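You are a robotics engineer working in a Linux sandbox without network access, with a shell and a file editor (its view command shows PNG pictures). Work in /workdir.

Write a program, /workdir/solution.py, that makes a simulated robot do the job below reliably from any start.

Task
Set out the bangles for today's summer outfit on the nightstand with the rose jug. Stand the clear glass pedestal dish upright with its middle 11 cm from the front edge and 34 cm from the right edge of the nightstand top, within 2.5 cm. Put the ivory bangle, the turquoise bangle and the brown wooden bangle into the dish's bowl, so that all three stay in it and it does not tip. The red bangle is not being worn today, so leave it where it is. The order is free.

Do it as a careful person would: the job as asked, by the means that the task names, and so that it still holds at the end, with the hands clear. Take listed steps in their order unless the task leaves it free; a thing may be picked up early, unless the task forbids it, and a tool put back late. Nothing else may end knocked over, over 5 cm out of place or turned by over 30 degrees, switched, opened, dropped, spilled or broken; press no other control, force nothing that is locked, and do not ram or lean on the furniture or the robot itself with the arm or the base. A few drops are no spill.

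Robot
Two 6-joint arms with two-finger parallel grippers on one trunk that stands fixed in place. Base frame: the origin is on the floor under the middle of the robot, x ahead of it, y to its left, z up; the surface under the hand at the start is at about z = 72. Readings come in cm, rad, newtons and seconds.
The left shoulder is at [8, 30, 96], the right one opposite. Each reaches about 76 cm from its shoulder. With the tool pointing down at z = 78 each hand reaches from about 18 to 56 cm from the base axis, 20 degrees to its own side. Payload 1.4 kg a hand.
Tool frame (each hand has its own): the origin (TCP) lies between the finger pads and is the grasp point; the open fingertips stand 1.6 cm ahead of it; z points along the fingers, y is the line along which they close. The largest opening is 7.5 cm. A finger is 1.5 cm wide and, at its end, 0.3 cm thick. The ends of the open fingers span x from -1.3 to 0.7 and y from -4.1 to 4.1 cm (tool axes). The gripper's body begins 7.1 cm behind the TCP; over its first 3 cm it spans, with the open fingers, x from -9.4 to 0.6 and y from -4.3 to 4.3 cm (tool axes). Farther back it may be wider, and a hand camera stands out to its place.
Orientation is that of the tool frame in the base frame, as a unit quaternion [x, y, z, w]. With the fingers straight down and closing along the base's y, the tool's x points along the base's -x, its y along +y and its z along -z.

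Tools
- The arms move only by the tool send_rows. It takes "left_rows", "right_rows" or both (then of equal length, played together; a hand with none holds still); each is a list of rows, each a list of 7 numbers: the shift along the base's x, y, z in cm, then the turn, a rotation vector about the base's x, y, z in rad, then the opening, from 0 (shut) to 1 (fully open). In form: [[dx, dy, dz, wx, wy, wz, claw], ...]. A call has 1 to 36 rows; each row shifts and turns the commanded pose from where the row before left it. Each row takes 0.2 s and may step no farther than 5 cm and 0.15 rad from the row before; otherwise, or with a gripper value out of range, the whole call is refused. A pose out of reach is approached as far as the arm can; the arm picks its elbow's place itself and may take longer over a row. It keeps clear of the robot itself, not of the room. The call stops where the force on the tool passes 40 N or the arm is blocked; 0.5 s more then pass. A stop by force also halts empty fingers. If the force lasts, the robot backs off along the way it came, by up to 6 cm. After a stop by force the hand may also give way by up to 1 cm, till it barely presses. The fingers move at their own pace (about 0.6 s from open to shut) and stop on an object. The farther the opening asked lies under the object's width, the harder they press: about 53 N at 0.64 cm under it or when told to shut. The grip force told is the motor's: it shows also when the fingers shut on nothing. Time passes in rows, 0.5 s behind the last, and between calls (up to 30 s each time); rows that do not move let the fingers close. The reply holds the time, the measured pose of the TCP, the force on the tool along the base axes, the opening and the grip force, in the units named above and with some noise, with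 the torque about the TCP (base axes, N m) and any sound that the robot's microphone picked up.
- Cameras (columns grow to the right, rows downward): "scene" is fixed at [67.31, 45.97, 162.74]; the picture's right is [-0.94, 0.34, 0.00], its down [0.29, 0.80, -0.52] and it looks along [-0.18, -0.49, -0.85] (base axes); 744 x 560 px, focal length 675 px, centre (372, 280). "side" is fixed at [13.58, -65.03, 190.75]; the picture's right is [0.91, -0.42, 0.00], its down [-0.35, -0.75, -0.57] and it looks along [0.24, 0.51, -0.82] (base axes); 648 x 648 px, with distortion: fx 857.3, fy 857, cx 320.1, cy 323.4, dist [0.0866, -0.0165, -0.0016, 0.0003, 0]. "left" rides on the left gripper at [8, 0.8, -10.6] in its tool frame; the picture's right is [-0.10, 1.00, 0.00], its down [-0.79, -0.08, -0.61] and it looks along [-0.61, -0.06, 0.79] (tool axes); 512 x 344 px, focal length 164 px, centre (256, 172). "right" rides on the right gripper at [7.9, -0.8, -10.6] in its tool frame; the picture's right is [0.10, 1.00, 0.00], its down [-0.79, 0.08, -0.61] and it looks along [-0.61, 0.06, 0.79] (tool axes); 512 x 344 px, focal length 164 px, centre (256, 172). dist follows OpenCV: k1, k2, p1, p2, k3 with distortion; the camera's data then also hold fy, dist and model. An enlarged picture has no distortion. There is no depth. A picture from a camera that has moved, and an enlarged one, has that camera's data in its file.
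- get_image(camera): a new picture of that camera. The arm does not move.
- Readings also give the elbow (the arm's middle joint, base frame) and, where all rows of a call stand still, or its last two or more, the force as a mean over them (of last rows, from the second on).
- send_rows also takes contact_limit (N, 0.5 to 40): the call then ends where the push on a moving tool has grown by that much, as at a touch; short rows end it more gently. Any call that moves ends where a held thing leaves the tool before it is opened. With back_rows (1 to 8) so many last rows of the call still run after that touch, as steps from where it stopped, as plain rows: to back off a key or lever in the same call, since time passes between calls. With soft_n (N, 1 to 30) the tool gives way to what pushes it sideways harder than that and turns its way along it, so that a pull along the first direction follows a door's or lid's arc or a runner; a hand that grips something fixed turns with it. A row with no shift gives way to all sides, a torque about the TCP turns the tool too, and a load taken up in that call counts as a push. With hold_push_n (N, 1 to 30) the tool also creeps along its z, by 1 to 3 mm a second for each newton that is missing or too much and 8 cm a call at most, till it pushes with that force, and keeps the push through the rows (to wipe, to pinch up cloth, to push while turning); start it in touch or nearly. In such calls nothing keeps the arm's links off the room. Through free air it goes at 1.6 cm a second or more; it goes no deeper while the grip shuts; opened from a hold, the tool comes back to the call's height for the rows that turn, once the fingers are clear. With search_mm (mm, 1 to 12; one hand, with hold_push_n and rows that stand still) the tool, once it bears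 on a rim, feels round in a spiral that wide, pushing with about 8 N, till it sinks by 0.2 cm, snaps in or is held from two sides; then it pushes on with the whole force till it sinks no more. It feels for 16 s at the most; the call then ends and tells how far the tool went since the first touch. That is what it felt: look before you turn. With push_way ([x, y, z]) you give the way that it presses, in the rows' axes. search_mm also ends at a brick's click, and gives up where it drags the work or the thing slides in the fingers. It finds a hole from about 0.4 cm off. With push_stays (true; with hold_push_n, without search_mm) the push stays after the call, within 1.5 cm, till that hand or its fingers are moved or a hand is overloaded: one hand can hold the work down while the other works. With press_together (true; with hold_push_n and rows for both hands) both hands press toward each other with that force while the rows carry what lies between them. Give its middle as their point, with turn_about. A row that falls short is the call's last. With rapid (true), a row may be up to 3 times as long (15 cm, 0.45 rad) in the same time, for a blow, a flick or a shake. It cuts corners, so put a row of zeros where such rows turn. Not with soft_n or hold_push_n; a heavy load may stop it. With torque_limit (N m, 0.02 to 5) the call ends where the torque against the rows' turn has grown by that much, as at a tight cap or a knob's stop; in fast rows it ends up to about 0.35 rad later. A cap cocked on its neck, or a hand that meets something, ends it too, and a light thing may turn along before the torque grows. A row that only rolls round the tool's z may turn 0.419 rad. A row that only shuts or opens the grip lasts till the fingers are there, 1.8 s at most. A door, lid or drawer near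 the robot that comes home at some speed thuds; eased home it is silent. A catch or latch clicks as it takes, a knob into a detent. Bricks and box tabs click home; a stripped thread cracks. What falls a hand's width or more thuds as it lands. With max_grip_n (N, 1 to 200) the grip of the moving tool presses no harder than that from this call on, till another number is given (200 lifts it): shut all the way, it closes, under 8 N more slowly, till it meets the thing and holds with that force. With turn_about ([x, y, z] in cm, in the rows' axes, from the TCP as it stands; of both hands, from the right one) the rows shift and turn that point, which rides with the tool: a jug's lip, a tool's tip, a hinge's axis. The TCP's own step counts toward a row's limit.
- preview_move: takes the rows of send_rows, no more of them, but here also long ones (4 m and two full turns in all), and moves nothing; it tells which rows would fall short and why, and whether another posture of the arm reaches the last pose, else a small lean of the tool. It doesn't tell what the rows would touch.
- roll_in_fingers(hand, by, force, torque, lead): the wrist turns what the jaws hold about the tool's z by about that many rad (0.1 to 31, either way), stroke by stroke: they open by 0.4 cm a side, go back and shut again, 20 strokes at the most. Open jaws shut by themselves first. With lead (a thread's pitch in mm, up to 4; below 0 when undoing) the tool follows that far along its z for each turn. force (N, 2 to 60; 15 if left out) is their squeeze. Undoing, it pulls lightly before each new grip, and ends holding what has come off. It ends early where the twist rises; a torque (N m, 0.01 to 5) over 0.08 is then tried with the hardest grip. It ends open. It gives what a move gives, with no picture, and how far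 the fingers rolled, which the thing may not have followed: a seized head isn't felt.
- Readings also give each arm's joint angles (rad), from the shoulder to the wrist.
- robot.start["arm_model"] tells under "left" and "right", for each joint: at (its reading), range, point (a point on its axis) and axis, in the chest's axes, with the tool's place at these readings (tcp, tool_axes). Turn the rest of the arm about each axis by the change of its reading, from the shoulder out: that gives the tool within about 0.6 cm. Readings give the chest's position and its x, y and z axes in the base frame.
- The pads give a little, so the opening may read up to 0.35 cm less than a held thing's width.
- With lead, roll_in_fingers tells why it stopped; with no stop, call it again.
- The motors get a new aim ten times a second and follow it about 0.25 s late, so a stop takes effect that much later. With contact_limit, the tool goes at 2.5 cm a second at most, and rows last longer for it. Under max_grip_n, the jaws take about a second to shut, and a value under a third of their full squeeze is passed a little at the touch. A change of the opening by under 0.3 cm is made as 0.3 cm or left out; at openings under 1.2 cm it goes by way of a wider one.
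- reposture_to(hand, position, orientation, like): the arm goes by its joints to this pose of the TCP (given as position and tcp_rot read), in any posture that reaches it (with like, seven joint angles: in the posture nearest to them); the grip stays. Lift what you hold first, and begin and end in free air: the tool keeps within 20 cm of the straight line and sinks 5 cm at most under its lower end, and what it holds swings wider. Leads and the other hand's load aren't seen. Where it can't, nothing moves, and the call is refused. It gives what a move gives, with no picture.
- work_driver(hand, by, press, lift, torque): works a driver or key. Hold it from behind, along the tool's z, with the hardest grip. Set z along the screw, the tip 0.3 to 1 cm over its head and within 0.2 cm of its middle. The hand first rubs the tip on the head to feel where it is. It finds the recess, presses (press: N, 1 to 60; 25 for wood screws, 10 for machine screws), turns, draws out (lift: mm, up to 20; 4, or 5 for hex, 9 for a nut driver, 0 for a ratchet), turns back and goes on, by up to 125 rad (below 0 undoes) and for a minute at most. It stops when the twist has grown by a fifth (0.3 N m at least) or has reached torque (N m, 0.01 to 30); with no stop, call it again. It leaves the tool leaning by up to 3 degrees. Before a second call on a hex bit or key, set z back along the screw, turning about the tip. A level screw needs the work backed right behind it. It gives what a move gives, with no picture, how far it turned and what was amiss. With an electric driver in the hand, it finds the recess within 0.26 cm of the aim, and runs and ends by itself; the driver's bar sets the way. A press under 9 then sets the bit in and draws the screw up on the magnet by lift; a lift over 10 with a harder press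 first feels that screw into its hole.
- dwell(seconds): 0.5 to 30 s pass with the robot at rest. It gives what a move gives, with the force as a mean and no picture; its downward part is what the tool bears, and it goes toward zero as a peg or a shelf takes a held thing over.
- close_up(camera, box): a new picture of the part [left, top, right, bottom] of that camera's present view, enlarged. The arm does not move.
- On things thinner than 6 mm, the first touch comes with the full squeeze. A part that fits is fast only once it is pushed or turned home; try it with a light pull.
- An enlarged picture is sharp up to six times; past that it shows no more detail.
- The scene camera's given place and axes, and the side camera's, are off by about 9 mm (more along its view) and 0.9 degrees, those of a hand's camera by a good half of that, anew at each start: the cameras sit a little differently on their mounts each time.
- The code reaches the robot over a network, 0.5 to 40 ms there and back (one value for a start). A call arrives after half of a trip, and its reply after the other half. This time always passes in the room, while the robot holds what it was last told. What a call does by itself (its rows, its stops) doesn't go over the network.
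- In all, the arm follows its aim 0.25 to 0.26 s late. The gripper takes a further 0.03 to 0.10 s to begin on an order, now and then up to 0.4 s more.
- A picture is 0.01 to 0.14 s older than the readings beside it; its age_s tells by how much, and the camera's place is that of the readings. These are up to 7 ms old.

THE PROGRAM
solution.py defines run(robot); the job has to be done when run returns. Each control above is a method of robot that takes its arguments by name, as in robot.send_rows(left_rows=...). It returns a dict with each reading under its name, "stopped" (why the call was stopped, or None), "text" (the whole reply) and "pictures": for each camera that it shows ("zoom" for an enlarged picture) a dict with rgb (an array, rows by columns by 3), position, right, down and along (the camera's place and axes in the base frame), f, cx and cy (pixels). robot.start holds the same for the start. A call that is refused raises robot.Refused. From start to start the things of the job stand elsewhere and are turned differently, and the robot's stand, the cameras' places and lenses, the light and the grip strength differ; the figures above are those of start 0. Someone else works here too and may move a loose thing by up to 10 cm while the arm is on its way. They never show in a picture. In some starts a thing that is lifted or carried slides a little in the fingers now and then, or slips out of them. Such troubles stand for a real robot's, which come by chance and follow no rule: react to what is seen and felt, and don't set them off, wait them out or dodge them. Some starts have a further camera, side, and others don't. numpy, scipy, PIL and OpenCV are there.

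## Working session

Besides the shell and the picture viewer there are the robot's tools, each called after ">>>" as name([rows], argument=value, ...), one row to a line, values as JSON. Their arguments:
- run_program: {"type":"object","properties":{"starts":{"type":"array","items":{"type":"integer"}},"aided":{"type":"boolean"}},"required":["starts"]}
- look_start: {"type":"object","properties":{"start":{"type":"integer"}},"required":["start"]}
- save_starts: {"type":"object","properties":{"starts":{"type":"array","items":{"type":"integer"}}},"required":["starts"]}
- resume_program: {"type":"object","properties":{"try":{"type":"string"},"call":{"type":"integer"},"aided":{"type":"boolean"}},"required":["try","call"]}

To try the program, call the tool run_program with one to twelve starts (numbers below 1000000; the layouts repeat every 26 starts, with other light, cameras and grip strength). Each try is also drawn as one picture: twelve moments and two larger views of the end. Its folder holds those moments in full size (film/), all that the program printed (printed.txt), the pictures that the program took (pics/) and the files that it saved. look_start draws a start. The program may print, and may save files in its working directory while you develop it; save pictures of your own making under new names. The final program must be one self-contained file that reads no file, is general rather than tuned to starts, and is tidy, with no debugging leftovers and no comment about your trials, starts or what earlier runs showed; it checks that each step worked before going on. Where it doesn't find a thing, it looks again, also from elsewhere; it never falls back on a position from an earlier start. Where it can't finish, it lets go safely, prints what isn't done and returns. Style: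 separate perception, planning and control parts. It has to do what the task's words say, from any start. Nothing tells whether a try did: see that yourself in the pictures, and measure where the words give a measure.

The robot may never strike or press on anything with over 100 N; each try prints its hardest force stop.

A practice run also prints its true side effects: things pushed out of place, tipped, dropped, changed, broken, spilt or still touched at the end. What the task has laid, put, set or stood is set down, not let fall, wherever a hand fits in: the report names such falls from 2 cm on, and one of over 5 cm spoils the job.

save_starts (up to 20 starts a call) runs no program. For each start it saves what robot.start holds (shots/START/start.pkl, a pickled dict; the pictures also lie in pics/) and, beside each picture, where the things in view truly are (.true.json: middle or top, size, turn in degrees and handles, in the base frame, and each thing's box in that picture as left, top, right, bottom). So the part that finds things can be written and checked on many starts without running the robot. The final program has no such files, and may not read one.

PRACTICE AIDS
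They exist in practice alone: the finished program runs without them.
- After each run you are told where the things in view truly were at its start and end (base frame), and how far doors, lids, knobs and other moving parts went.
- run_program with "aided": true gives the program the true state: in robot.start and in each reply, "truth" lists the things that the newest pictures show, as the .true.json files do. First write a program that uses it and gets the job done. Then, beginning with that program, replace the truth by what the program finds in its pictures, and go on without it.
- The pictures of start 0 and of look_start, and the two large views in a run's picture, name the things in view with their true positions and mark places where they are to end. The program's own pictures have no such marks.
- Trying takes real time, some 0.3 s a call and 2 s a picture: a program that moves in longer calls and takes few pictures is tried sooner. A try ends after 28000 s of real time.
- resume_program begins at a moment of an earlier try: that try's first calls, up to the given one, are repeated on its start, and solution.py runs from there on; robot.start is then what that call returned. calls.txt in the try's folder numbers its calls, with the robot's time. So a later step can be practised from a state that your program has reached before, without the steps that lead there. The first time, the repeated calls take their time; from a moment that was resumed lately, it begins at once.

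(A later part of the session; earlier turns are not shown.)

View /workdir/view/a.png

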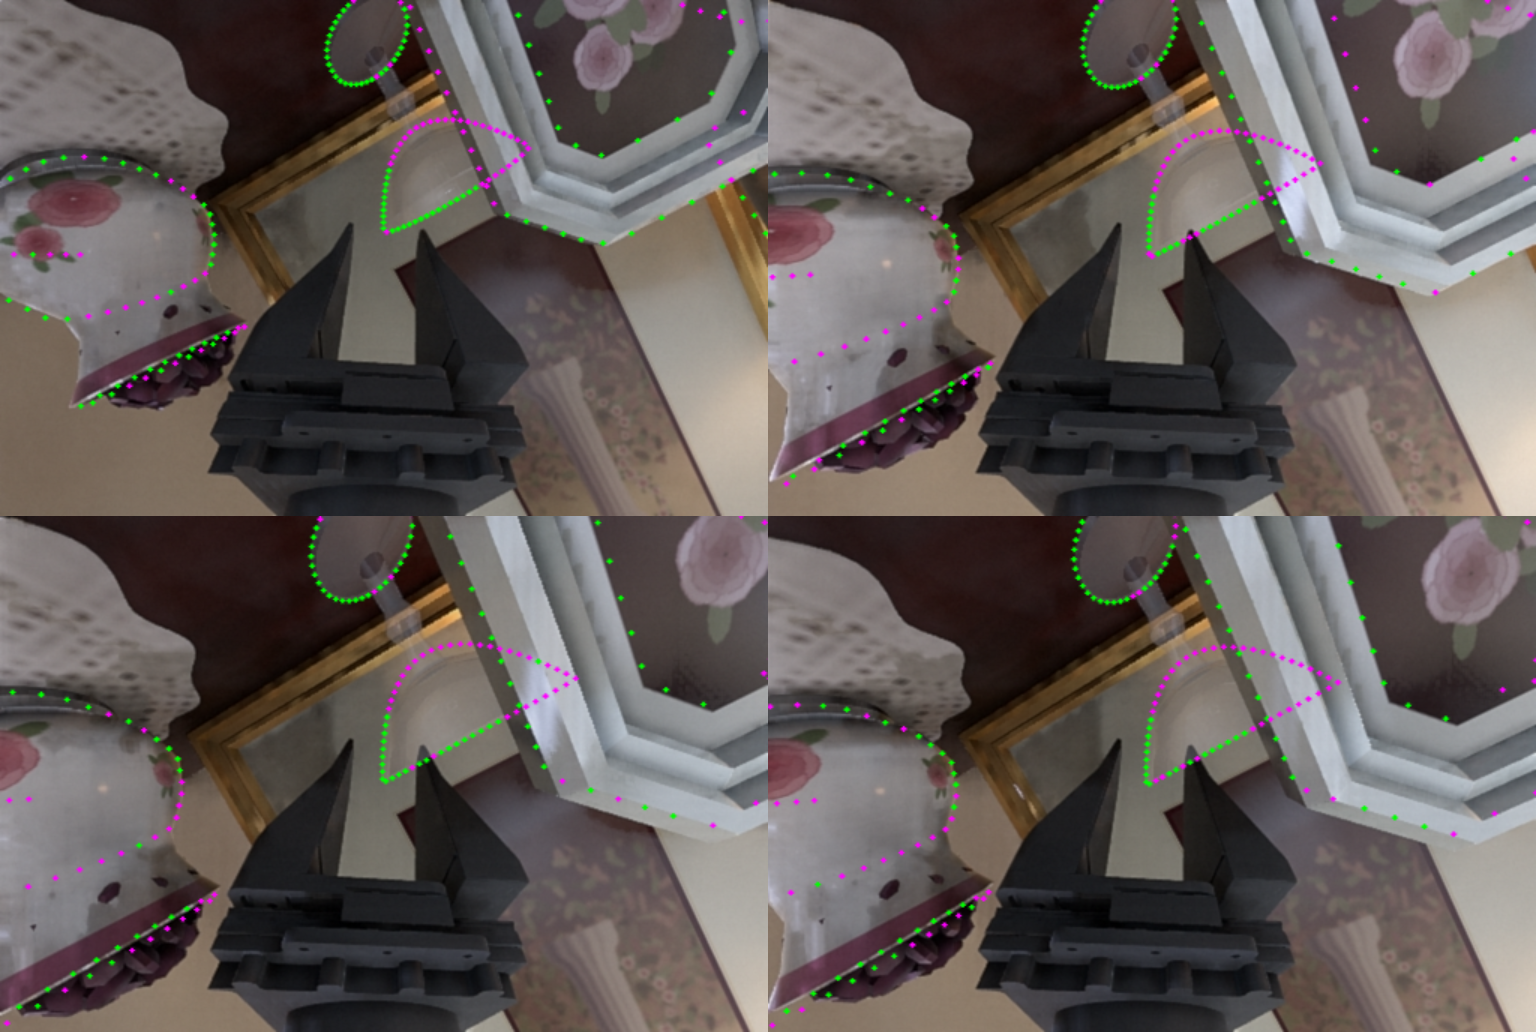

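```bash
cd /workdir/dev && wc -l src/*.py lib.py && cat src/a_head.py src/b_view.py
```

```text
   114 src/a_head.py
   106 src/b_view.py
   122 src/c_shapes.py
   140 src/d_fit.py
   138 src/e_survey.py
   240 src/f_kin.py
   415 src/h_hand.py
  1275 lib.py
  2550 total
"""Stands the glass pedestal dish on its place and lays three bangles into its bowl.

Perception fits the outlines of things of known shape to the pictures, which also corrects the
cameras' poses. Planning picks grasps and ways that keep clear of what was seen. Control moves
the soft arms by what the hand cameras measure. Lengths are in cm, angles in rad.
"""
from collections import Counter
from itertools import islice

import cv2
import numpy as np
from scipy import ndimage
from scipy.spatial.transform import Rotation

UP = np.array([0.0, 0.0, 1.0])
TOP_Z = 72.0
GOAL_FROM_FRONT, GOAL_FROM_RIGHT = 11.0, 34.0
WORN = ("ivory bangle", "turquoise bangle", "wooden bangle")


class Trouble(Exception):
    """A step did not work."""


# ==================================================================================== geometry

def norm(v):
    return np.linalg.norm(v, axis=-1)


def unit(v):
    return v / np.maximum(norm(v), 1e-9)[..., None]


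def turn(vector):
    return Rotation.from_rotvec(vector).as_matrix()


def turn_vector(matrix):
    return Rotation.from_matrix(matrix).as_rotvec()


def heading(angle):
    return np.stack([np.cos(angle), np.sin(angle), 0 * angle], -1)


def bearing(v):
    return np.arctan2(v[1], v[0])


def circle(count):
    return heading(np.linspace(0, 2 * np.pi, count, endpoint=False))


def steps(limit, step):
    count = round(limit / step)
    return step * np.arange(-count, count + 1)


def grid(*axes):
    return np.stack(np.meshgrid(*axes, indexing="ij"), -1).reshape(-1, len(axes))


def yaws(limit, step):
    return turn(steps(limit, step)[:, None] * UP)


def leans(limit, step):
    vectors = grid(steps(limit, step), steps(limit, step), [0])
    return turn(vectors[norm(vectors) < limit + 0.3 * step])


class Pose:
    """A place and axes, with what is expected of them and how firmly (3 shifts, 3 turns)."""

    def __init__(self, p=(0, 0, 0), R=None, spread=None):
        self.p = np.array(p, float)
        self.R = np.eye(3) if R is None else np.array(R, float)
        self.expect(spread)

    def expect(self, spread):
        """Takes the present pose as the expected one. With no spread, a fit leaves it alone."""
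        self.p0, self.R0 = self.p, self.R
        self.spread = None if spread is None else np.maximum(spread, 1e-4)

    def deviation(self):
        return Pose(self.p0, self.R0).step_to(self)

    def step_to(self, other):
        return np.r_[other.p - self.p, turn_vector(other.R @ self.R.T)]

    def nudge(self, step):
        self.p = self.p + step[:3]
        self.R = turn(step[3:]) @ self.R

    def to_world(self, points):
        return points @ self.R.T + self.p

    def to_own(self, points):
        return (points - self.p) @ self.R

    def __matmul__(self, other):
        return Pose(self.to_world(other.p), self.R @ other.R)

    def inverse(self):
        return Pose(-self.p @ self.R, self.R.T)

    def shifted(self, shift):
        return Pose(self.p + shift, self.R)

    def tilt(self):
        return np.arccos(min(abs(self.R[2, 2]), 1))


# ======================================================================== perception: pictures

def camera_pose(picture):
    axes = np.stack([picture["right"], picture["down"], picture["along"]], 1)
    return Pose(picture["position"], Rotation.from_matrix(axes).as_matrix())


def edge_quality(along, strength):
    """From 0 to 1: how well a gradient stands out of the grain and points the expected way."""
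    return (np.maximum(along, 0) ** 2 / (strength ** 2 + 3.0)) ** 3


class View:
    """A picture with its lens and its camera's pose.

    Edges are sought in a channel: "pale" and "vivid" for things that are paler or more vivid
    than what lies behind them, "any" for a change of colour either way.
    """

    def __init__(self, picture, camera):
        self.camera = camera
        self.rgb = np.ascontiguousarray(picture["rgb"], np.uint8)
        self.f = np.array([picture["f"], picture.get("fy", picture["f"])], float)
        self.centre = np.array([picture["cx"], picture["cy"]], float) - 0.5
        self.dist = picture.get("dist")
        self.size = np.array(self.rgb.shape[1::-1])
        self._slopes, self._maps = {}, {}

    def project(self, points):
        d = self.camera.to_own(points)
        n = np.where(d[..., 2:] > 0.5, d[..., :2] / np.maximum(d[..., 2:], 0.5), 9.0)
        if self.dist is not None:
            k1, k2, p1, p2, k3 = self.dist
            x, y = np.clip(n[..., 0], -1, 1), np.clip(n[..., 1], -1, 1)
            r = x * x + y * y
            g = 1 + r * (k1 + r * (k2 + r * k3))
            n = np.stack([x * g + 2 * p1 * x * y + p2 * (r + 2 * x * x),
                          y * g + p1 * (r + 2 * y * y) + 2 * p2 * x * y], -1)
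        return n * self.f + self.centre

    def shows(self, pixels):
        u, v = pixels[..., 0], pixels[..., 1]
        return (u > 2) & (v > 2) & (u < self.size[0] - 3) & (v < self.size[1] - 3)

    def across(self, normals):
        """The picture's direction across the edges that have these normals."""
        return unit((normals @ self.camera.R)[..., :2])

    def cm_per_pixel(self, point):
        return max(self.camera.to_own(point)[2], 3.0) / self.f[0]

    @staticmethod
    def sample(image, pixels):
        places = np.clip(pixels, -9, 9999).astype(np.float32).reshape(-1, pixels.shape[-2], 2)
        return cv2.remap(image, places, None, cv2.INTER_LINEAR).reshape(pixels.shape[:-1] + image.shape[2:])

    def slopes(self, channel):
        """A channel's gradient, in units of the picture's grain."""
        if channel not in self._slopes:
            red, green, blue = colours = np.moveaxis(self.rgb, 2, 0).astype(np.float32, order="C")
            greys = {"pale": [0.3 * green + 0.7 * blue], "vivid": [colours.max(0)], "any": colours}[channel]
            slopes = np.stack([np.dstack(np.gradient(cv2.GaussianBlur(np.sqrt(grey + 20), (0, 0), 1.2))[::-1])
                               for grey in greys])
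            slopes = np.take_along_axis(slopes, norm(slopes).argmax(0)[None, :, :, None], 0)[0]
            self._slopes[channel] = slopes / np.float32(max(np.percentile(norm(slopes), 35), 0.006))
        return self._slopes[channel]

    def edge_maps(self, channel, blur):
        """For each of 16 ways: how much better the edges near each pixel point that way than any other."""
        size = 2 * int(np.clip(round(blur), 1, 14)) + 1
        if self._maps.get(channel, [0])[0] != size:
            slopes = self.slopes(channel)
            strength = norm(slopes)
            disc = cv2.getStructuringElement(cv2.MORPH_ELLIPSE, (size, size))
            qualities = (edge_quality(-slopes @ way[:2], strength) for way in circle(16).astype(np.float32))
            maps = np.stack([cv2.dilate(cv2.blur((100 * quality).astype(np.uint8), (3, 3)), disc)
                             for quality in qualities]).view(np.int8)
            if channel == "any":
                maps = np.maximum(maps, np.roll(maps, 8, 0))
            self._maps[channel] = size, maps - maps.mean(0, np.float32).round().astype(np.int8)
        return self._maps[channel][1]

    def meet_edges(self, channel, blur, outlines, normals):
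        """How well each of many moved copies of one outline lies on edges, give or take blur pixels."""
        way = np.round(bearing(self.across(normals).T) * 8 / np.pi).astype(int) % 16
        pixels = self.project(outlines)
        u, v = np.moveaxis(np.clip(pixels + 0.5, 0, self.size - 1).astype(int), -1, 0)
        return (self.edge_maps(channel, blur)[way, v, u] * (self.shows(pixels) & normals.any(-1))).mean(-1) / 100

    def measure_edges(self, channel, points, normals, reach):
        """For each outline point: how far along its normal the picture's edge lies, and its quality."""
        offsets = np.linspace(-reach, reach, 33)
        pixels = self.project(points[:, None] + offsets[:, None] * normals[:, None])
        slopes = self.sample(self.slopes(channel), pixels)
        along = -(slopes * self.across(normals)[:, None]).sum(-1)
        if channel == "any":
            along = np.abs(along)
        before, here, after = along[:, :-2], along[:, 1:-1], along[:, 2:]
        peaks = (here >= before) & (here > after)
        quality = (edge_quality(along, norm(slopes)) * self.shows(pixels))[:, 1:-1] * peaks
        best = (quality * np.abs(here) ** 0.3 * np.exp(-2 * (offsets[1:-1] / reach) ** 2)).argmax(1)
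        at = np.arange(len(points)), best
        fine = 0.5 * (before - after)[at] / np.minimum((before - 2 * here + after)[at], -1e-6)
        return offsets[best + 1] + np.clip(fine, -0.5, 0.5) * (offsets[1] - offsets[0]), quality[at]
```

```bash
cd /workdir/dev && cat src/f_kin.py
```

```text
# ==================================================================================== planning

DISH_LIFT = 1.4
LEAST_CLEARANCE = -0.5  # the balls that stand for the hand are that much larger than it


def tool_axes(azimuth, pitch):
    """The tool's axes when it points down and leans out toward azimuth by pitch."""
    z = np.sin(pitch) * heading(azimuth) - np.cos(pitch) * UP
    y = heading(azimuth + np.pi / 2)
    return np.stack([np.cross(y, z), y, z], 1)


def upright(tool, held):
    """The least turn of the tool's axes with which a held thing is level."""
    normal = (tool @ held).R[:, 2]
    axis = np.cross(normal * np.sign(normal[2]), UP)
    return turn(unit(axis) * np.arcsin(min(norm(axis), 1))) @ tool.R


def placing(tool, held, place):
    """The pose, turned about as tool is, that holds a thing level with its origin at place."""
    axes = upright(tool, held)
    return Pose(place - axes @ held.p, axes)


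class Kinematics:
    """An arm's joints, from the model that the robot tells."""

    def __init__(self, start, side):
        model = start["arm_model"][side]
        chest = Pose(start["chest position"], np.array(start["chest axes"]).T)
        live = [i for i, (low, high) in enumerate(model["range"]) if high > low]
        self.rest = np.array(model["at"])[live]
        self.range = np.array(model["range"])[live] + [0.06, -0.06]
        self.points = chest.to_world(np.array(model["point"])[live])
        self.axes = unit(np.array(model["axis"])[live] @ chest.R.T)
        self.tool = chest @ Pose(model["tcp"], Rotation.from_matrix(np.array(model["tool_axes"]).T).as_matrix())
        self.base = self.points[0]

    def forward(self, angles):
        """The tool's pose, and how it shifts and turns with each joint."""
        link, points, axes = Pose(), [], []
        for point, axis, rotation in zip(self.points, self.axes, turn(self.axes * (angles - self.rest)[:, None])):
            points.append(link.to_world(point))
            axes.append(link.R @ axis)
            link = link @ Pose(point - rotation @ point, rotation)
        tool = link @ self.tool
        return tool, np.hstack([np.cross(axes, tool.p - points), axes]).T

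    def inverse(self, pose):
        """Joint angles for a pose, or None where it is out of reach."""
        angles, weights = self.rest, np.repeat([1, 20], 3)
        for _ in range(30):
            tool, jacobian = self.forward(angles)
            error, jacobian = weights * tool.step_to(pose), weights[:, None] * jacobian
            if norm(error) < 0.05:
                return angles
            step = np.linalg.solve(jacobian.T @ jacobian + np.eye(len(angles)), jacobian.T @ error)
            angles = np.clip(angles + step * min(1, 0.4 / np.abs(step).max()), *self.range.T)
        return None

    def reaches(self, pose, spare):
        """Whether a pose is in reach, with so much to spare for the soft joints."""
        farther = spare * (heading(bearing(pose.p - self.base)) + UP)
        return self.inverse(pose.shifted(farther)) is not None and self.inverse(pose) is not None


# Balls (x, y, z, radius) that fill the half open hand, its wrist and its camera, in the tool's frame.
HAND_BALLS = np.array(
    [(x, way * y, z, radius) for way in (1, -1) for x, y, z, radius in (
        (0, 1.8, 0.8, 1.0), (-0.9, 1.8, -1.5, 1.8), (-1.8, 2.2, -4.6, 2.6), (-6.0, 2.2, -5.4, 2.6),
        (-1.6, 2.2, -8.6, 2.8), (-7.2, 2.2, -8.6, 2.8))]
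    + [(-4.3, 0, -12, 3.6), (-4.3, 0, -16, 3.6), (-4.3, 0, -21, 4.8), (-9.5, 0, -20.5, 5),
       (3.5, 0, -12, 1.8), (8.8, 0, -11.6, 2.6)])
LOAD_POINTS = {DISH: lathe([(RIM_RADIUS, RIM_HEIGHT), (3.5, 9.7), (3.15, 0)], 14),
               LIFTED_BANGLE: lathe([(BANGLE.radius + BANGLE.tube, -0.3)], 14)}


def balls(held=None):
    """The hand's balls, with those of a thing that it holds."""
    if held is None:
        return HAND_BALLS
    points = held.to_world(LOAD_POINTS[held.shape])
    return np.vstack([HAND_BALLS, np.c_[points, np.full(len(points), 0.3)]])


class Room:
    """How far each place is from the things on the top and from the wall behind them."""
    CELL, LOW, SIZE = 0.75, np.array([12, -66, 70.0]), np.array([110, 176, 76])
    MARGIN = 4.0

    def __init__(self, scene, *without):
        random = np.random.default_rng(0)
        free, wall = np.ones(self.SIZE, bool), 0
        for name, thing in scene.things.items():
            for corners in thing.shape.bulk:
                ends = corners[random.integers(len(corners), size=(2, 3000))]
                points = thing.to_world(strokes(*ends, 12)[0])
                cells = np.clip(np.round((points - self.LOW) / self.CELL).astype(int), 0, self.SIZE - 1)
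                wall = max(wall, cells[:, 0].max() + 4)
                if name not in without:
                    free[tuple(cells.T)] = False
        free[min(wall, self.SIZE[0] - 1):] = False
        self.distances = self.CELL * ndimage.distance_transform_edt(free)

    def distance(self, points):
        cells = np.moveaxis((points - self.LOW) / self.CELL, -1, 0)
        return ndimage.map_coordinates(self.distances, cells, order=1, mode="nearest")

    def clearance(self, body, places, axes):
        return (self.distance(places[..., None, :] + body[:, :3] @ np.swapaxes(axes, -1, -2)) - body[:, 3]).min(-1)

    def crowding(self, clearance):
        return np.maximum(self.MARGIN - clearance, 0) ** 2 + 20 * np.maximum(1 - clearance, 0)

    def hidden(self, thing, eye):
        """The share of a thing's outline that other things hide from eye."""
        points = thing.to_world(thing.shape.outline(thing.to_own(eye))[0])
        return np.mean(self.distance(np.linspace(eye[None], points, 40)).min(0) < 0.4)

    def way(self, body, start, end, rise):
        """Poses that lead from start to end clear of the things, with the way's cost and least clearance.

        The way stays between the heights of its ends, or at most rise above them.
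        """
        random = np.random.default_rng(0)
        share = np.linspace(0, 1, 31)
        blend = np.maximum(1 - np.abs(3 * share[:, None] - np.arange(4)), 0)
        axes = turn(share[:, None] * turn_vector(end.R @ start.R.T)) @ start.R
        low, high = np.minimum(start.p, end.p) - [4, 14, 0], np.maximum(start.p, end.p) + [1, 14, rise]
        best = np.linspace(start.p, end.p, 4)
        for width in 9 * 0.7 ** np.arange(9):
            tries = np.repeat(best[None], 160, 0)
            tries[1:, 1:3] = np.clip(tries[1:, 1:3] + width * random.normal(size=(159, 2, 3)), low, high)
            places = blend @ tries
            clearance = self.clearance(body, places, axes)
            lengths = norm(np.diff(places, axis=1))
            crowding = self.crowding(clearance[:, 1:-1])
            costs = (lengths[:, 1:] * (1 + crowding)).sum(1) + 3 * crowding.max(1) + 3 * lengths.max(1)
            best = tries[costs.argmin()]
        return list(map(Pose, blend @ best, axes))[5::5], costs.min(), clearance[costs.argmin()].min()

    def stopover(self, body, start, end, distance):
        """A pose at a distance beside end, on the side of start as far as the things allow."""
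        places = end.p + distance * circle(36)
        costs = self.crowding(self.clearance(body, places, end.R)) + norm((places - start.p)[:, :2])
        return Pose(places[costs.argmin()], end.R)


class Grasp:
    """A hand's plan for one thing: its pose at taking and at leaving it, and the way out of the first."""

    def __init__(self, key, hand, take, leave, out, cost):
        self.key, self.hand, self.take, self.leave, self.out, self.cost = key, hand, take, leave, out, cost


def dish_grasps(scene, hand):
    """Pinches of the rim at a side, with the fingers flat on the bowl's wall."""
    dish, base = scene.things["dish"], hand.kinematics.base
    depth = 1.3 if scene.in_bowl else 1.9
    radial = bearing(dish.p - base)
    for around, lean, way in grid([0.6, 0.8, 1.0, 1.2, 1.4], [0.35, 0.6, 0.85, 1.1], [1, -1]):
        outward = heading(radial + np.pi + way * around)
        down = -np.cos(WALL_SLOPE) * outward - np.sin(WALL_SLOPE) * UP
        y = way * (np.cos(WALL_SLOPE) * UP - np.sin(WALL_SLOPE) * outward)
        z = np.cos(lean) * down + np.sin(lean) * way * np.cross(UP, outward)
        tips = dish.p + (RIM_RADIUS - 0.13) * outward + (RIM_HEIGHT - 0.1) * UP + depth * down
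        take = Pose(tips - 1.6 * z, np.stack([np.cross(y, z), y, z], 1))
        swing = turn((bearing(scene.goal - base) - radial) * UP)
        leave = Pose(scene.goal + swing @ (take.p - dish.p), swing @ take.R)
        cost = 4 * abs(around - 1) + 8 * abs(lean - 0.5) + 15 * (lean > 1)
        yield Grasp(("dish", hand.side, around, lean, way), hand, take, leave, -z, cost)


def bangle_grasps(scene, hand, name, place):
    """Pinches of the band at a side, with one finger inside and the tips on the top."""
    ring, base = scene.things[name], hand.kinematics.base
    for pitch, aside, way in grid([0.3, 0.42, 0.54, 0.66], steps(0.8, 0.4), [1, -1]):
        poses = []
        for middle, azimuth in ((ring.p, bearing(ring.p - base) + aside), (place, bearing(place - base))):
            axes = tool_axes(azimuth, pitch)
            height = 0.5 * np.sin(pitch) + 1.6 * np.cos(pitch) - BANGLE.tube
            poses.append(Pose(middle + way * BANGLE.radius * axes[:, 1] - 0.5 * heading(azimuth) + height * UP, axes))
        cost = 12 * abs(pitch - 0.3) + 4 * abs(aside) + 0.2 * norm(ring.p - base)
        yield Grasp((name, hand.side, pitch, aside, way), hand, *poses, UP, cost)


def workable(grasps, tries, taking, leaving, count):
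    """The best few grasps that are in reach and keep clear; taking and leaving are rooms."""
    rated = []
    for grasp in grasps:
        poses = [(room, pose.shifted(back * grasp.out))
                 for room, pose in ((taking, grasp.take), (leaving, grasp.leave)) for back in (0, 4, 8)]
        clearance = np.array([room.clearance(HAND_BALLS, pose.p, pose.R) for room, pose in poses])
        if clearance.min() > 0:
            grasp.cost += taking.crowding(clearance).sum() + 3 * tries[grasp.key] ** 2
            rated.append((grasp, [pose for _, pose in poses]))
    rated.sort(key=lambda entry: entry[0].cost)
    found = []
    for spare in (2, 0.5):
        found = found or list(islice((grasp for grasp, poses in rated if all(
            grasp.hand.kinematics.reaches(grasp.hand.as_read(pose), spare) for pose in poses)), count))
    return found


def plan_dish(scene, hands, tries):
    room, dish = Room(scene, "dish"), scene.things["dish"]
    grasps = [grasp for hand in hands for grasp in dish_grasps(scene, hand)]
    rated = []
    for grasp in workable(grasps, tries, room, room, 6):
        held = grasp.take.inverse() @ dish
        _, cost, clearance = room.way(balls(Thing(DISH, held.p, held.R)), grasp.take.shifted(DISH_LIFT * UP),
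                                      grasp.leave.shifted(DISH_LIFT * UP), 0)
        if clearance > LEAST_CLEARANCE:
            hidden = room.hidden(dish, (grasp.take.shifted(4 * grasp.out) @ grasp.hand.mount).p)
            rated.append((grasp.cost + 0.3 * cost + 150 * hidden ** 2, grasp))
    if not rated:
        raise Trouble("no hand can take the dish to its place")
    return min(rated, key=lambda entry: entry[0])[1]


def plan_bangle(scene, hands, tries, name, place):
    grasps = [grasp for hand in hands for grasp in bangle_grasps(scene, hand, name, place)]
    found = workable(grasps, tries, Room(scene, name), Room(scene, name, "dish"), 1)
    if not found:
        raise Trouble(f"no hand can take the {name}")
    return found[0]


def free_place(scene, near, *without):
    """Where a bangle can lie, close to near and out of the way of the dish."""
    top = scene.things["nightstand"]
    width = max(top.to_own(thing.p)[1] for thing in scene.things.values())
    places = top.to_world(grid(np.arange(6, 17.0), np.arange(7, width + 1), [BANGLE.tube]))
    room = Room(scene, *without)
    tight = np.maximum(7 - room.distance(places), 0) + np.maximum(13 - norm(places - scene.goal), 0)
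    return places[(20 * tight + norm((places - near)[:, :2])).argmin()]
```

```bash
cd /workdir/dev && cat src/h_hand.py
```

```text
# ============================================================================ control: one arm

FULL_GAP = 7.5
FRICTION = np.array([3.2, 10, 6.8, 6.5, 4.5, 3.6]) / 1000  # how far each moving joint trails its command
MOST_SAG = 4.5  # how far the tool may fall short of its command in free air
STIFFNESS = 3.0  # the least force with which the tool presses, in N for each cm that it is held back


class Hand:
    """One arm: its readings, how its true pose differs from them, and what it holds."""

    def __init__(self, robot, side):
        self.robot, self.side = robot, side
        self.kinematics = Kinematics(robot.start, side)
        self.take_readings(robot.start)
        self.opening = FULL_GAP
        self.mount = self.read.inverse() @ camera_pose(robot.start["pictures"][side])
        self.error = Pose()
        self.doubt = 0.05
        self.trail = np.zeros(6)
        self.held = None
        self.out = None
        self.left = 1 if side == "left" else -1
        self.lookout = Pose([35, 23 * self.left, 100], tool_axes(-0.25 * self.left, 0.52))

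    def take_readings(self, reply):
        axes = Rotation.from_quat(reply[self.side + "_tcp_rot"]).as_matrix()
        self.read = Pose(reply[self.side + "_position"], axes)
        self.gap = reply[self.side + "_finger_gap"]
        self.force = norm(reply[self.side + "_wrist_force"])

    @property
    def tool(self):
        return Pose(self.read.p + self.error.p, self.error.R @ self.read.R)

    def as_read(self, pose):
        return Pose(pose.p - self.error.p, self.error.R.T @ pose.R)

    def camera(self):
        pose = self.tool @ self.mount
        pose.expect([0.6] * 3 + [self.doubt] * 3)
        return pose

    def adopt(self, camera):
        """Corrects the tool's pose by a fitted pose of the hand's camera."""
        tool = camera @ self.mount.inverse()
        self.error = Pose(tool.p - self.read.p, tool.R @ self.read.R.T)
        self.doubt = 0.025

    def take_up(self, step, pose):
        """The extra step that overcomes the friction of the joints that reverse on the way to pose."""
        angles = self.kinematics.inverse(self.as_read(pose))
        if angles is None:
            return np.zeros(6)
        jacobian = self.kinematics.forward(angles)[1]
        change, before = np.linalg.lstsq(jacobian, step, rcond=None)[0], self.trail
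        self.trail = np.where(np.abs(change) > 0.0015, FRICTION * np.sign(change), before)
        return jacobian @ (self.trail - before)

    def send(self, poses, speed, **options):
        """Sends rows through these poses at speed cm a row; gives the step by which the tool falls short."""
        rows = []
        for last, pose in zip([self.tool, *poses], poses):
            step = last.step_to(pose)
            count = int(max(norm(step[:3]) / speed, norm(step[3:]) / min(0.06 * speed, 0.14))) + 1
            extra = self.take_up(step, pose)
            rows += [extra] * int(extra.any()) + [step / count] * count
        rows = [[*map(float, row), self.opening / FULL_GAP] for row in rows]
        for first in range(0, len(rows), 36):
            reply = self.robot.send_rows(**{self.side + "_rows": rows[first:first + 36]}, **options)
            self.take_readings(reply)
            if reply["stopped"]:
                raise Trouble(reply["stopped"])
        return self.tool.step_to(poses[-1])

    def ease(self, strain):
        """Takes back a step that the tool has not followed, so that it stops pressing."""
        pose = self.tool
        pose.nudge(-strain * min(1, self.force / STIFFNESS / max(norm(strain[:3]), 0.01)))
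        self.send([pose], 1.0)

    def move(self, *poses, speed=1.0, within=1.0):
        """Goes through the poses, and makes up for the soft joints till it is within so much of the last."""
        strain = np.zeros(6)
        for _ in range(6):
            short = self.send(poses, speed)
            strain += short
            if norm(short[:3]) < within:
                return
            if norm(strain[:3]) > MOST_SAG:
                self.ease(strain)
                raise Trouble(f"something holds the {self.side} hand back")
            poses = poses[-1:]

    def lower(self, pose, near):
        """Steps down till the tool no longer follows; gives how far above pose it then is.

        Within near of pose a short halt counts as the touch; higher up it may be the joints' friction.
        """
        step, stuck = 0.25, 0
        while (height := self.tool.p[2] - pose.p[2]) > -1.2 and stuck <= (0.4 if height < near else 1.2):
            aside = 0.5 * (pose.p - self.tool.p) * [1, 1, 0] * (height > 0.5)
            short = -self.send([self.tool.shifted(aside - step * UP)], 1.0)[2]
            stuck = 0 if short < 0.4 * step else stuck + short
        return height

    def grip(self, opening, **options):
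        self.opening = opening
        for _ in range(2):
            self.send([self.tool], 1.0, **options)


# ============================================================================ control: the job

GRIP_FORCE = 30
PINCHED = {DISH: (0.15, 1.1), LIFTED_BANGLE: (0.55, 1.6)}  # the openings at which a thing is held
WIDE, NARROW = 3.6, 1.8  # openings round a wall or a band; the narrow one is for a bowl that is not empty
MOST_TRIES = 6


class Job:
    """Looks, does the next thing that is not done, and looks again."""

    def __init__(self, robot):
        self.robot = robot
        self.scene = Scene()
        self.left, self.right = self.hands = Hand(robot, "left"), Hand(robot, "right")
        self.fixed_cameras = {name: camera_pose(picture) for name, picture in robot.start["pictures"].items()
                              if name in ("scene", "side")}
        for camera in self.fixed_cameras.values():
            camera.expect([0.6] * 3 + [0.01] * 3)
        self.tries = Counter()

    # ---------------------------------------------------------------------------------- looking

    def view(self, name, camera):
        return View(self.robot.get_image(camera=name)["pictures"][name], camera)

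    def zoom(self, name, view, camera, point, radius):
        """An enlarged view of the ball round a point, which is given in the frame of the whole view."""
        pixels = view.project(point + radius * circle(12) @ view.camera.R.T)
        low = np.clip(pixels.min(0), 0, view.size - 40)
        high = np.clip(pixels.max(0), low + 40, view.size)
        box = [int(x) for x in (*low, *high)]
        return View(self.robot.close_up(camera=name, box=box)["pictures"]["zoom"], camera)

    def calibrate(self, hand):
        """Finds the camera's place on the hand from pictures of the fingers, if need be on another background."""
        mounts = []
        for azimuth in (0, 0.5, -0.3):
            hand.move(Pose(hand.lookout.p, turn(azimuth * hand.left * UP) @ hand.lookout.R), speed=3)
            pictures, gaps = [], []
            for opening in (3.2, FULL_GAP):
                hand.grip(opening)
                pictures.append(self.robot.close_up(camera=hand.side, box=[156, 100, 356, 234])["pictures"]["zoom"])
                gaps.append(hand.gap)
            mounts.append(find_mount(pictures, gaps, hand.mount))
            if mounts[-1][1] > CONFIRMED:
                break
        hand.mount = max(mounts, key=lambda entry: entry[1])[0]
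        hand.move(hand.lookout, speed=3)

    def first_survey(self):
        """Brings the hands to their lookouts; surveys also by the start's views and one of the top's corner."""
        pictures = self.robot.start["pictures"]
        views = [View(pictures[name], camera) for name, camera in self.fixed_cameras.items()]
        for hand in self.hands:
            views.append(View(pictures[hand.side], hand.camera()))
            hand.move(Pose([31, 30 * hand.left, 93], tool_axes(0, 0.1)), hand.lookout, speed=3)
            self.calibrate(hand)
        self.survey([*views, self.view_from(self.right, Pose([42, -24, 97], tool_axes(1.2, 0.1)))])

    def view_from(self, hand, pose):
        hand.move(pose, speed=3)
        view = self.view(hand.side, hand.camera())
        hand.move(hand.lookout, speed=3)
        return view

    def survey(self, views=()):
        """Brings the scene up to date, and looks from other places for what is missing."""
        cameras = {**self.fixed_cameras, **{hand.side: hand.camera() for hand in self.hands}}
        wholes = {name: self.view(name, camera) for name, camera in cameras.items()}
        views = [*views, *wholes.values()]
        self.scene.update(views)
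        for hand in self.hands:
            hand.adopt(cameras[hand.side])
        self.search_bowl(wholes)
        for y, azimuth, least in ((12, 0, CONFIRMED), (34, -0.6, LIKELY)):
            if self.scene.missing():
                views += [self.view_from(hand, Pose([34, y * hand.left, 104], tool_axes(azimuth * hand.left, 0.4)))
                          for hand in self.hands]
                self.scene.update(views, least)

    def search_bowl(self, wholes):
        lost = [name for name in self.scene.missing() if name in WORN]
        if lost and "dish" in self.scene.things:
            bowl = self.scene.things["dish"].p + RIM_HEIGHT * UP
            views = [self.zoom(name, view, view.camera, bowl, 8) for name, view in wholes.items()]
            for name in lost:
                self.scene.find_in_bowl(name, views)

    def locate(self, hand):
        """Corrects the hand's pose by the things that its camera shows; gives that view."""
        whole = self.view(hand.side, hand.camera())
        align(whole, self.scene.things.values())
        hand.adopt(whole.camera)
        return whole

    def look_at(self, hand, name):
        """Measures the hand against a thing; gives the close view."""
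        whole, thing = self.locate(hand), self.scene.things[name]
        middle, radius = (thing.p + 7 * UP, 9.5) if name == "dish" else (thing.p, 7)
        close = self.zoom(hand.side, whole, whole.camera, middle, radius)
        if not self.scene.track(name, whole, close):
            raise Trouble(f"the {name} is not where it was")
        hand.adopt(whole.camera)
        return close

    def look_at_load(self, hand):
        """Measures how a held thing sits in the fingers."""
        if not PINCHED[hand.held.shape][0] < hand.gap < PINCHED[hand.held.shape][1]:
            raise Trouble("the fingers do not hold it")
        whole = View(self.robot.start["pictures"][hand.side], hand.mount)
        middle, radius = (hand.held.to_world(7 * UP), 9.5) if hand.held.shape is DISH else (hand.held.p, 7)
        close = self.zoom(hand.side, whole, hand.mount, middle, radius)
        held = find_held(hand.held, close)
        if held.support(close) < LIKELY:
            raise Trouble("what the fingers hold is not seen")
        hand.held = held

    # ----------------------------------------------------------------------------------- moving

    def opening_for(self, shape):
        return NARROW if shape is DISH and self.scene.in_bowl else WIDE

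    def travel(self, hand, pose, speed, rise=8):
        room, body = Room(self.scene), balls(hand.held)
        poses, _, clearance = room.way(body, hand.tool, pose, rise)
        if clearance < min(room.clearance(body, hand.tool.p, hand.tool.R), 0) + LEAST_CLEARANCE:
            raise Trouble(f"the {hand.side} hand has no clear way")
        hand.move(*poses, speed=speed, within=0.6)

    def approach(self, grasp, name, distances):
        """Brings the open fingers toward a thing with a look after each step; gives the corrected grasp pose."""
        self.tries[grasp.key] += 1
        hand, planned = grasp.hand, self.scene.things[name].p
        other = self.left if hand is self.right else self.right
        other.move(other.lookout.shifted([-3, 12 * other.left, 0]), speed=3)
        hand.grip(self.opening_for(self.scene.things[name].shape))
        self.travel(hand, grasp.take.shifted(distances[0] * grasp.out), 3)
        hand.out = grasp.out
        for distance in (*distances[1:], *distances[-1:] * 4):
            self.look_at(hand, name)
            pose = grasp.take.shifted(self.scene.things[name].p - planned)
            if norm(pose.p - grasp.take.p) > 2:
                raise Trouble(f"the {name} has moved")
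            if norm(pose.p + distance * grasp.out - hand.tool.p) < 0.3:
                break
            hand.send([pose.shifted(distance * grasp.out)], 1.0)
        if norm(pose.p + distances[-1] * grasp.out - hand.tool.p) > 0.8:
            raise Trouble(f"the {hand.side} hand does not get to the {name}")
        return pose

    def pinch(self, hand, name, shape, lift):
        hand.grip(0, max_grip_n=GRIP_FORCE)
        if not PINCHED[shape][0] < hand.gap < PINCHED[shape][1]:
            raise Trouble(f"the fingers missed the {name}")
        held = hand.tool.inverse() @ self.scene.things.pop(name)
        hand.held = Thing(shape, held.p, held.R)
        hand.move(hand.tool.shifted(lift * UP), speed=0.6, within=0.3)
        self.look_at_load(hand)

    def set_down(self, hand, place):
        """Lowers the held thing onto the top with its origin at place, and lets go."""
        pose = placing(hand.tool, hand.held, place)
        hand.move(pose.shifted(1.3 * UP), speed=0.6, within=0.3)
        hand.lower(pose, 0.9)
        self.let_go(hand, self.opening_for(hand.held.shape))

    def let_go(self, hand, opening):
        hand.out = -hand.tool.R[:, 2] if hand.held.shape is DISH else UP
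        hand.held = None
        hand.grip(opening)

    def back_off(self, hand):
        if hand.out is not None:
            out, hand.out = hand.out, None
            hand.move(hand.tool.shifted(6 * out), speed=0.8)

    def withdraw(self, hand):
        """Puts down whatever the hand holds, and takes the hand back to its lookout."""
        if hand.held is not None and hand.gap < PINCHED[hand.held.shape][0]:
            self.let_go(hand, self.opening_for(DISH) if hand.held.shape is DISH else NARROW)
        elif hand.held is not None and hand.held.shape is DISH:
            self.set_down(hand, np.r_[(hand.tool @ hand.held).p[:2], TOP_Z])
        elif hand.held is not None:
            place = free_place(self.scene, hand.tool.p)
            self.travel(hand, placing(hand.tool, hand.held, place + 8 * UP), 2)
            self.set_down(hand, place)
        elif hand.opening == 0:
            hand.grip(self.opening_for(DISH))
        self.back_off(hand)
        if norm(hand.tool.p - hand.lookout.p) > 3:
            self.travel(hand, hand.lookout, 3)
        hand.grip(FULL_GAP)

    def come_clear(self, hand):
        """Withdraws a hand; where it cannot, the hand lowers its load as far as that goes and lets go."""
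        if any(self.attempt(self.withdraw, hand) for _ in range(2)):
            return
        if hand.held is not None:
            self.attempt(hand.lower, hand.tool.shifted((TOP_Z - (hand.tool @ hand.held).p[2]) * UP), 0.9)
            self.attempt(self.let_go, hand, NARROW)
        self.attempt(self.withdraw, hand)

    # ------------------------------------------------------------------------------------ steps

    def stand_dish(self, name):
        grasp = plan_dish(self.scene, self.hands, self.tries)
        hand, goal = grasp.hand, self.scene.goal
        self.approach(grasp, name, (10, 6, 4.5, 3, 1.5, 0))
        self.pinch(hand, name, DISH, DISH_LIFT)
        start = placing(hand.tool, hand.held, np.r_[(hand.tool @ hand.held).p[:2], TOP_Z + DISH_LIFT])
        end = placing(grasp.leave, hand.held, goal + DISH_LIFT * UP)
        poses = Room(self.scene).way(balls(hand.held), start, end, 0)[0]
        for pose, foot in [(pose, (pose @ hand.held).p) for pose in poses]:
            hand.move(placing(pose, hand.held, foot), speed=0.7, within=0.4)
            self.locate(hand)
            self.look_at_load(hand)
        self.set_down(hand, goal)
        self.scene.things[name] = Thing(DISH, goal)

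    def take_bangle(self, name, place):
        grasp = plan_bangle(self.scene, self.hands, self.tries, name, place)
        hand = grasp.hand
        if hand.lower(self.approach(grasp, name, (8, 4, 1.6)), 0.45) > 0.7:
            raise Trouble(f"the fingers came down on the {name}")
        self.pinch(hand, name, LIFTED_BANGLE, 2.5)
        return grasp

    def clear_bangle(self, name):
        place = free_place(self.scene, self.scene.things[name].p, name)
        grasp = self.take_bangle(name, place)
        self.travel(grasp.hand, placing(grasp.leave, grasp.hand.held, place + 3 * UP), 2)
        self.set_down(grasp.hand, place)

    def lay_bangle(self, name):
        scene = self.scene
        height = max(RIM_HEIGHT - 0.35, scene.pile_height() + BANGLE.tube + 0.35)
        grasp = self.take_bangle(name, scene.things["dish"].p + height * UP)
        hand = grasp.hand

        def over_bowl(above):
            pose = placing(grasp.leave, hand.held, scene.things["dish"].p + above * UP)
            aside = unit((pose.to_world(hand.held.p) - pose.p) @ pose.R * [0, 1, 0]) @ pose.R.T
            return pose.shifted(0.3 * aside * (above < RIM_HEIGHT))

        hover = max(RIM_HEIGHT, height) + 3
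        self.travel(hand, Room(scene).stopover(balls(hand.held), hand.tool, over_bowl(hover), 11), 2, 0)
        for above in (hover, max(RIM_HEIGHT + 1, height + 0.8)):
            self.look_at(hand, "dish")
            self.look_at_load(hand)
            hand.move(over_bowl(above), within=0.3)
        self.look_at(hand, "dish")
        self.look_at_load(hand)
        hand.move(over_bowl(height), speed=0.5, within=0.25)
        self.let_go(hand, hand.gap + 0.8)
        self.back_off(hand)
        if not scene.find_in_bowl(name, [self.look_at(hand, "dish")]):
            raise Trouble(f"the {name} is not seen in the bowl")

    def open_steps(self):
        """The steps that can be done now, each with the thing that it moves."""
        scene = self.scene
        if any(name in STANDING for name in scene.missing()):
            return []
        lying = sorted((name for name in WORN if name in scene.things), key=self.tries.__getitem__)
        if scene.dish_error() < (2.1 if scene.in_bowl or self.tries["dish"] > 2 else 1.2):
            todo = [(self.lay_bangle, name) for name in lying]
        else:
            todo = [(self.clear_bangle, name) for name in lying if norm(scene.things[name].p - scene.goal) < 9.5]
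            todo = todo or [(self.stand_dish, "dish")]
        return [(action, name) for action, name in todo if self.tries[name] < MOST_TRIES]

    def not_done(self):
        scene = self.scene
        things = [f"the {name} was not found" for name in scene.missing()]
        things += [f"the {name} is not in the bowl" for name in WORN if name in scene.things]
        if "dish" in scene.things and "nightstand" in scene.things and scene.dish_error() > 2.5:
            things.append(f"the dish stands {scene.dish_error():.1f} cm from its place")
        return things

    def attempt(self, action, *arguments):
        try:
            action(*arguments)
            return True
        except (Trouble, self.robot.Refused) as trouble:
            print("Trouble:", trouble)
            return False

    def work(self):
        self.attempt(self.first_survey)
        while todo := self.open_steps():
            action, name = todo[0]
            self.tries[name] += 1
            self.attempt(action, name)
            for hand in sorted(self.hands, key=lambda hand: hand.opening):
                self.come_clear(hand)
            self.attempt(self.survey)


def run(robot):
    job = Job(robot)
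    job.work()
    print("Not done: " + "; ".join(job.not_done()) if job.not_done() else "Done.")
```

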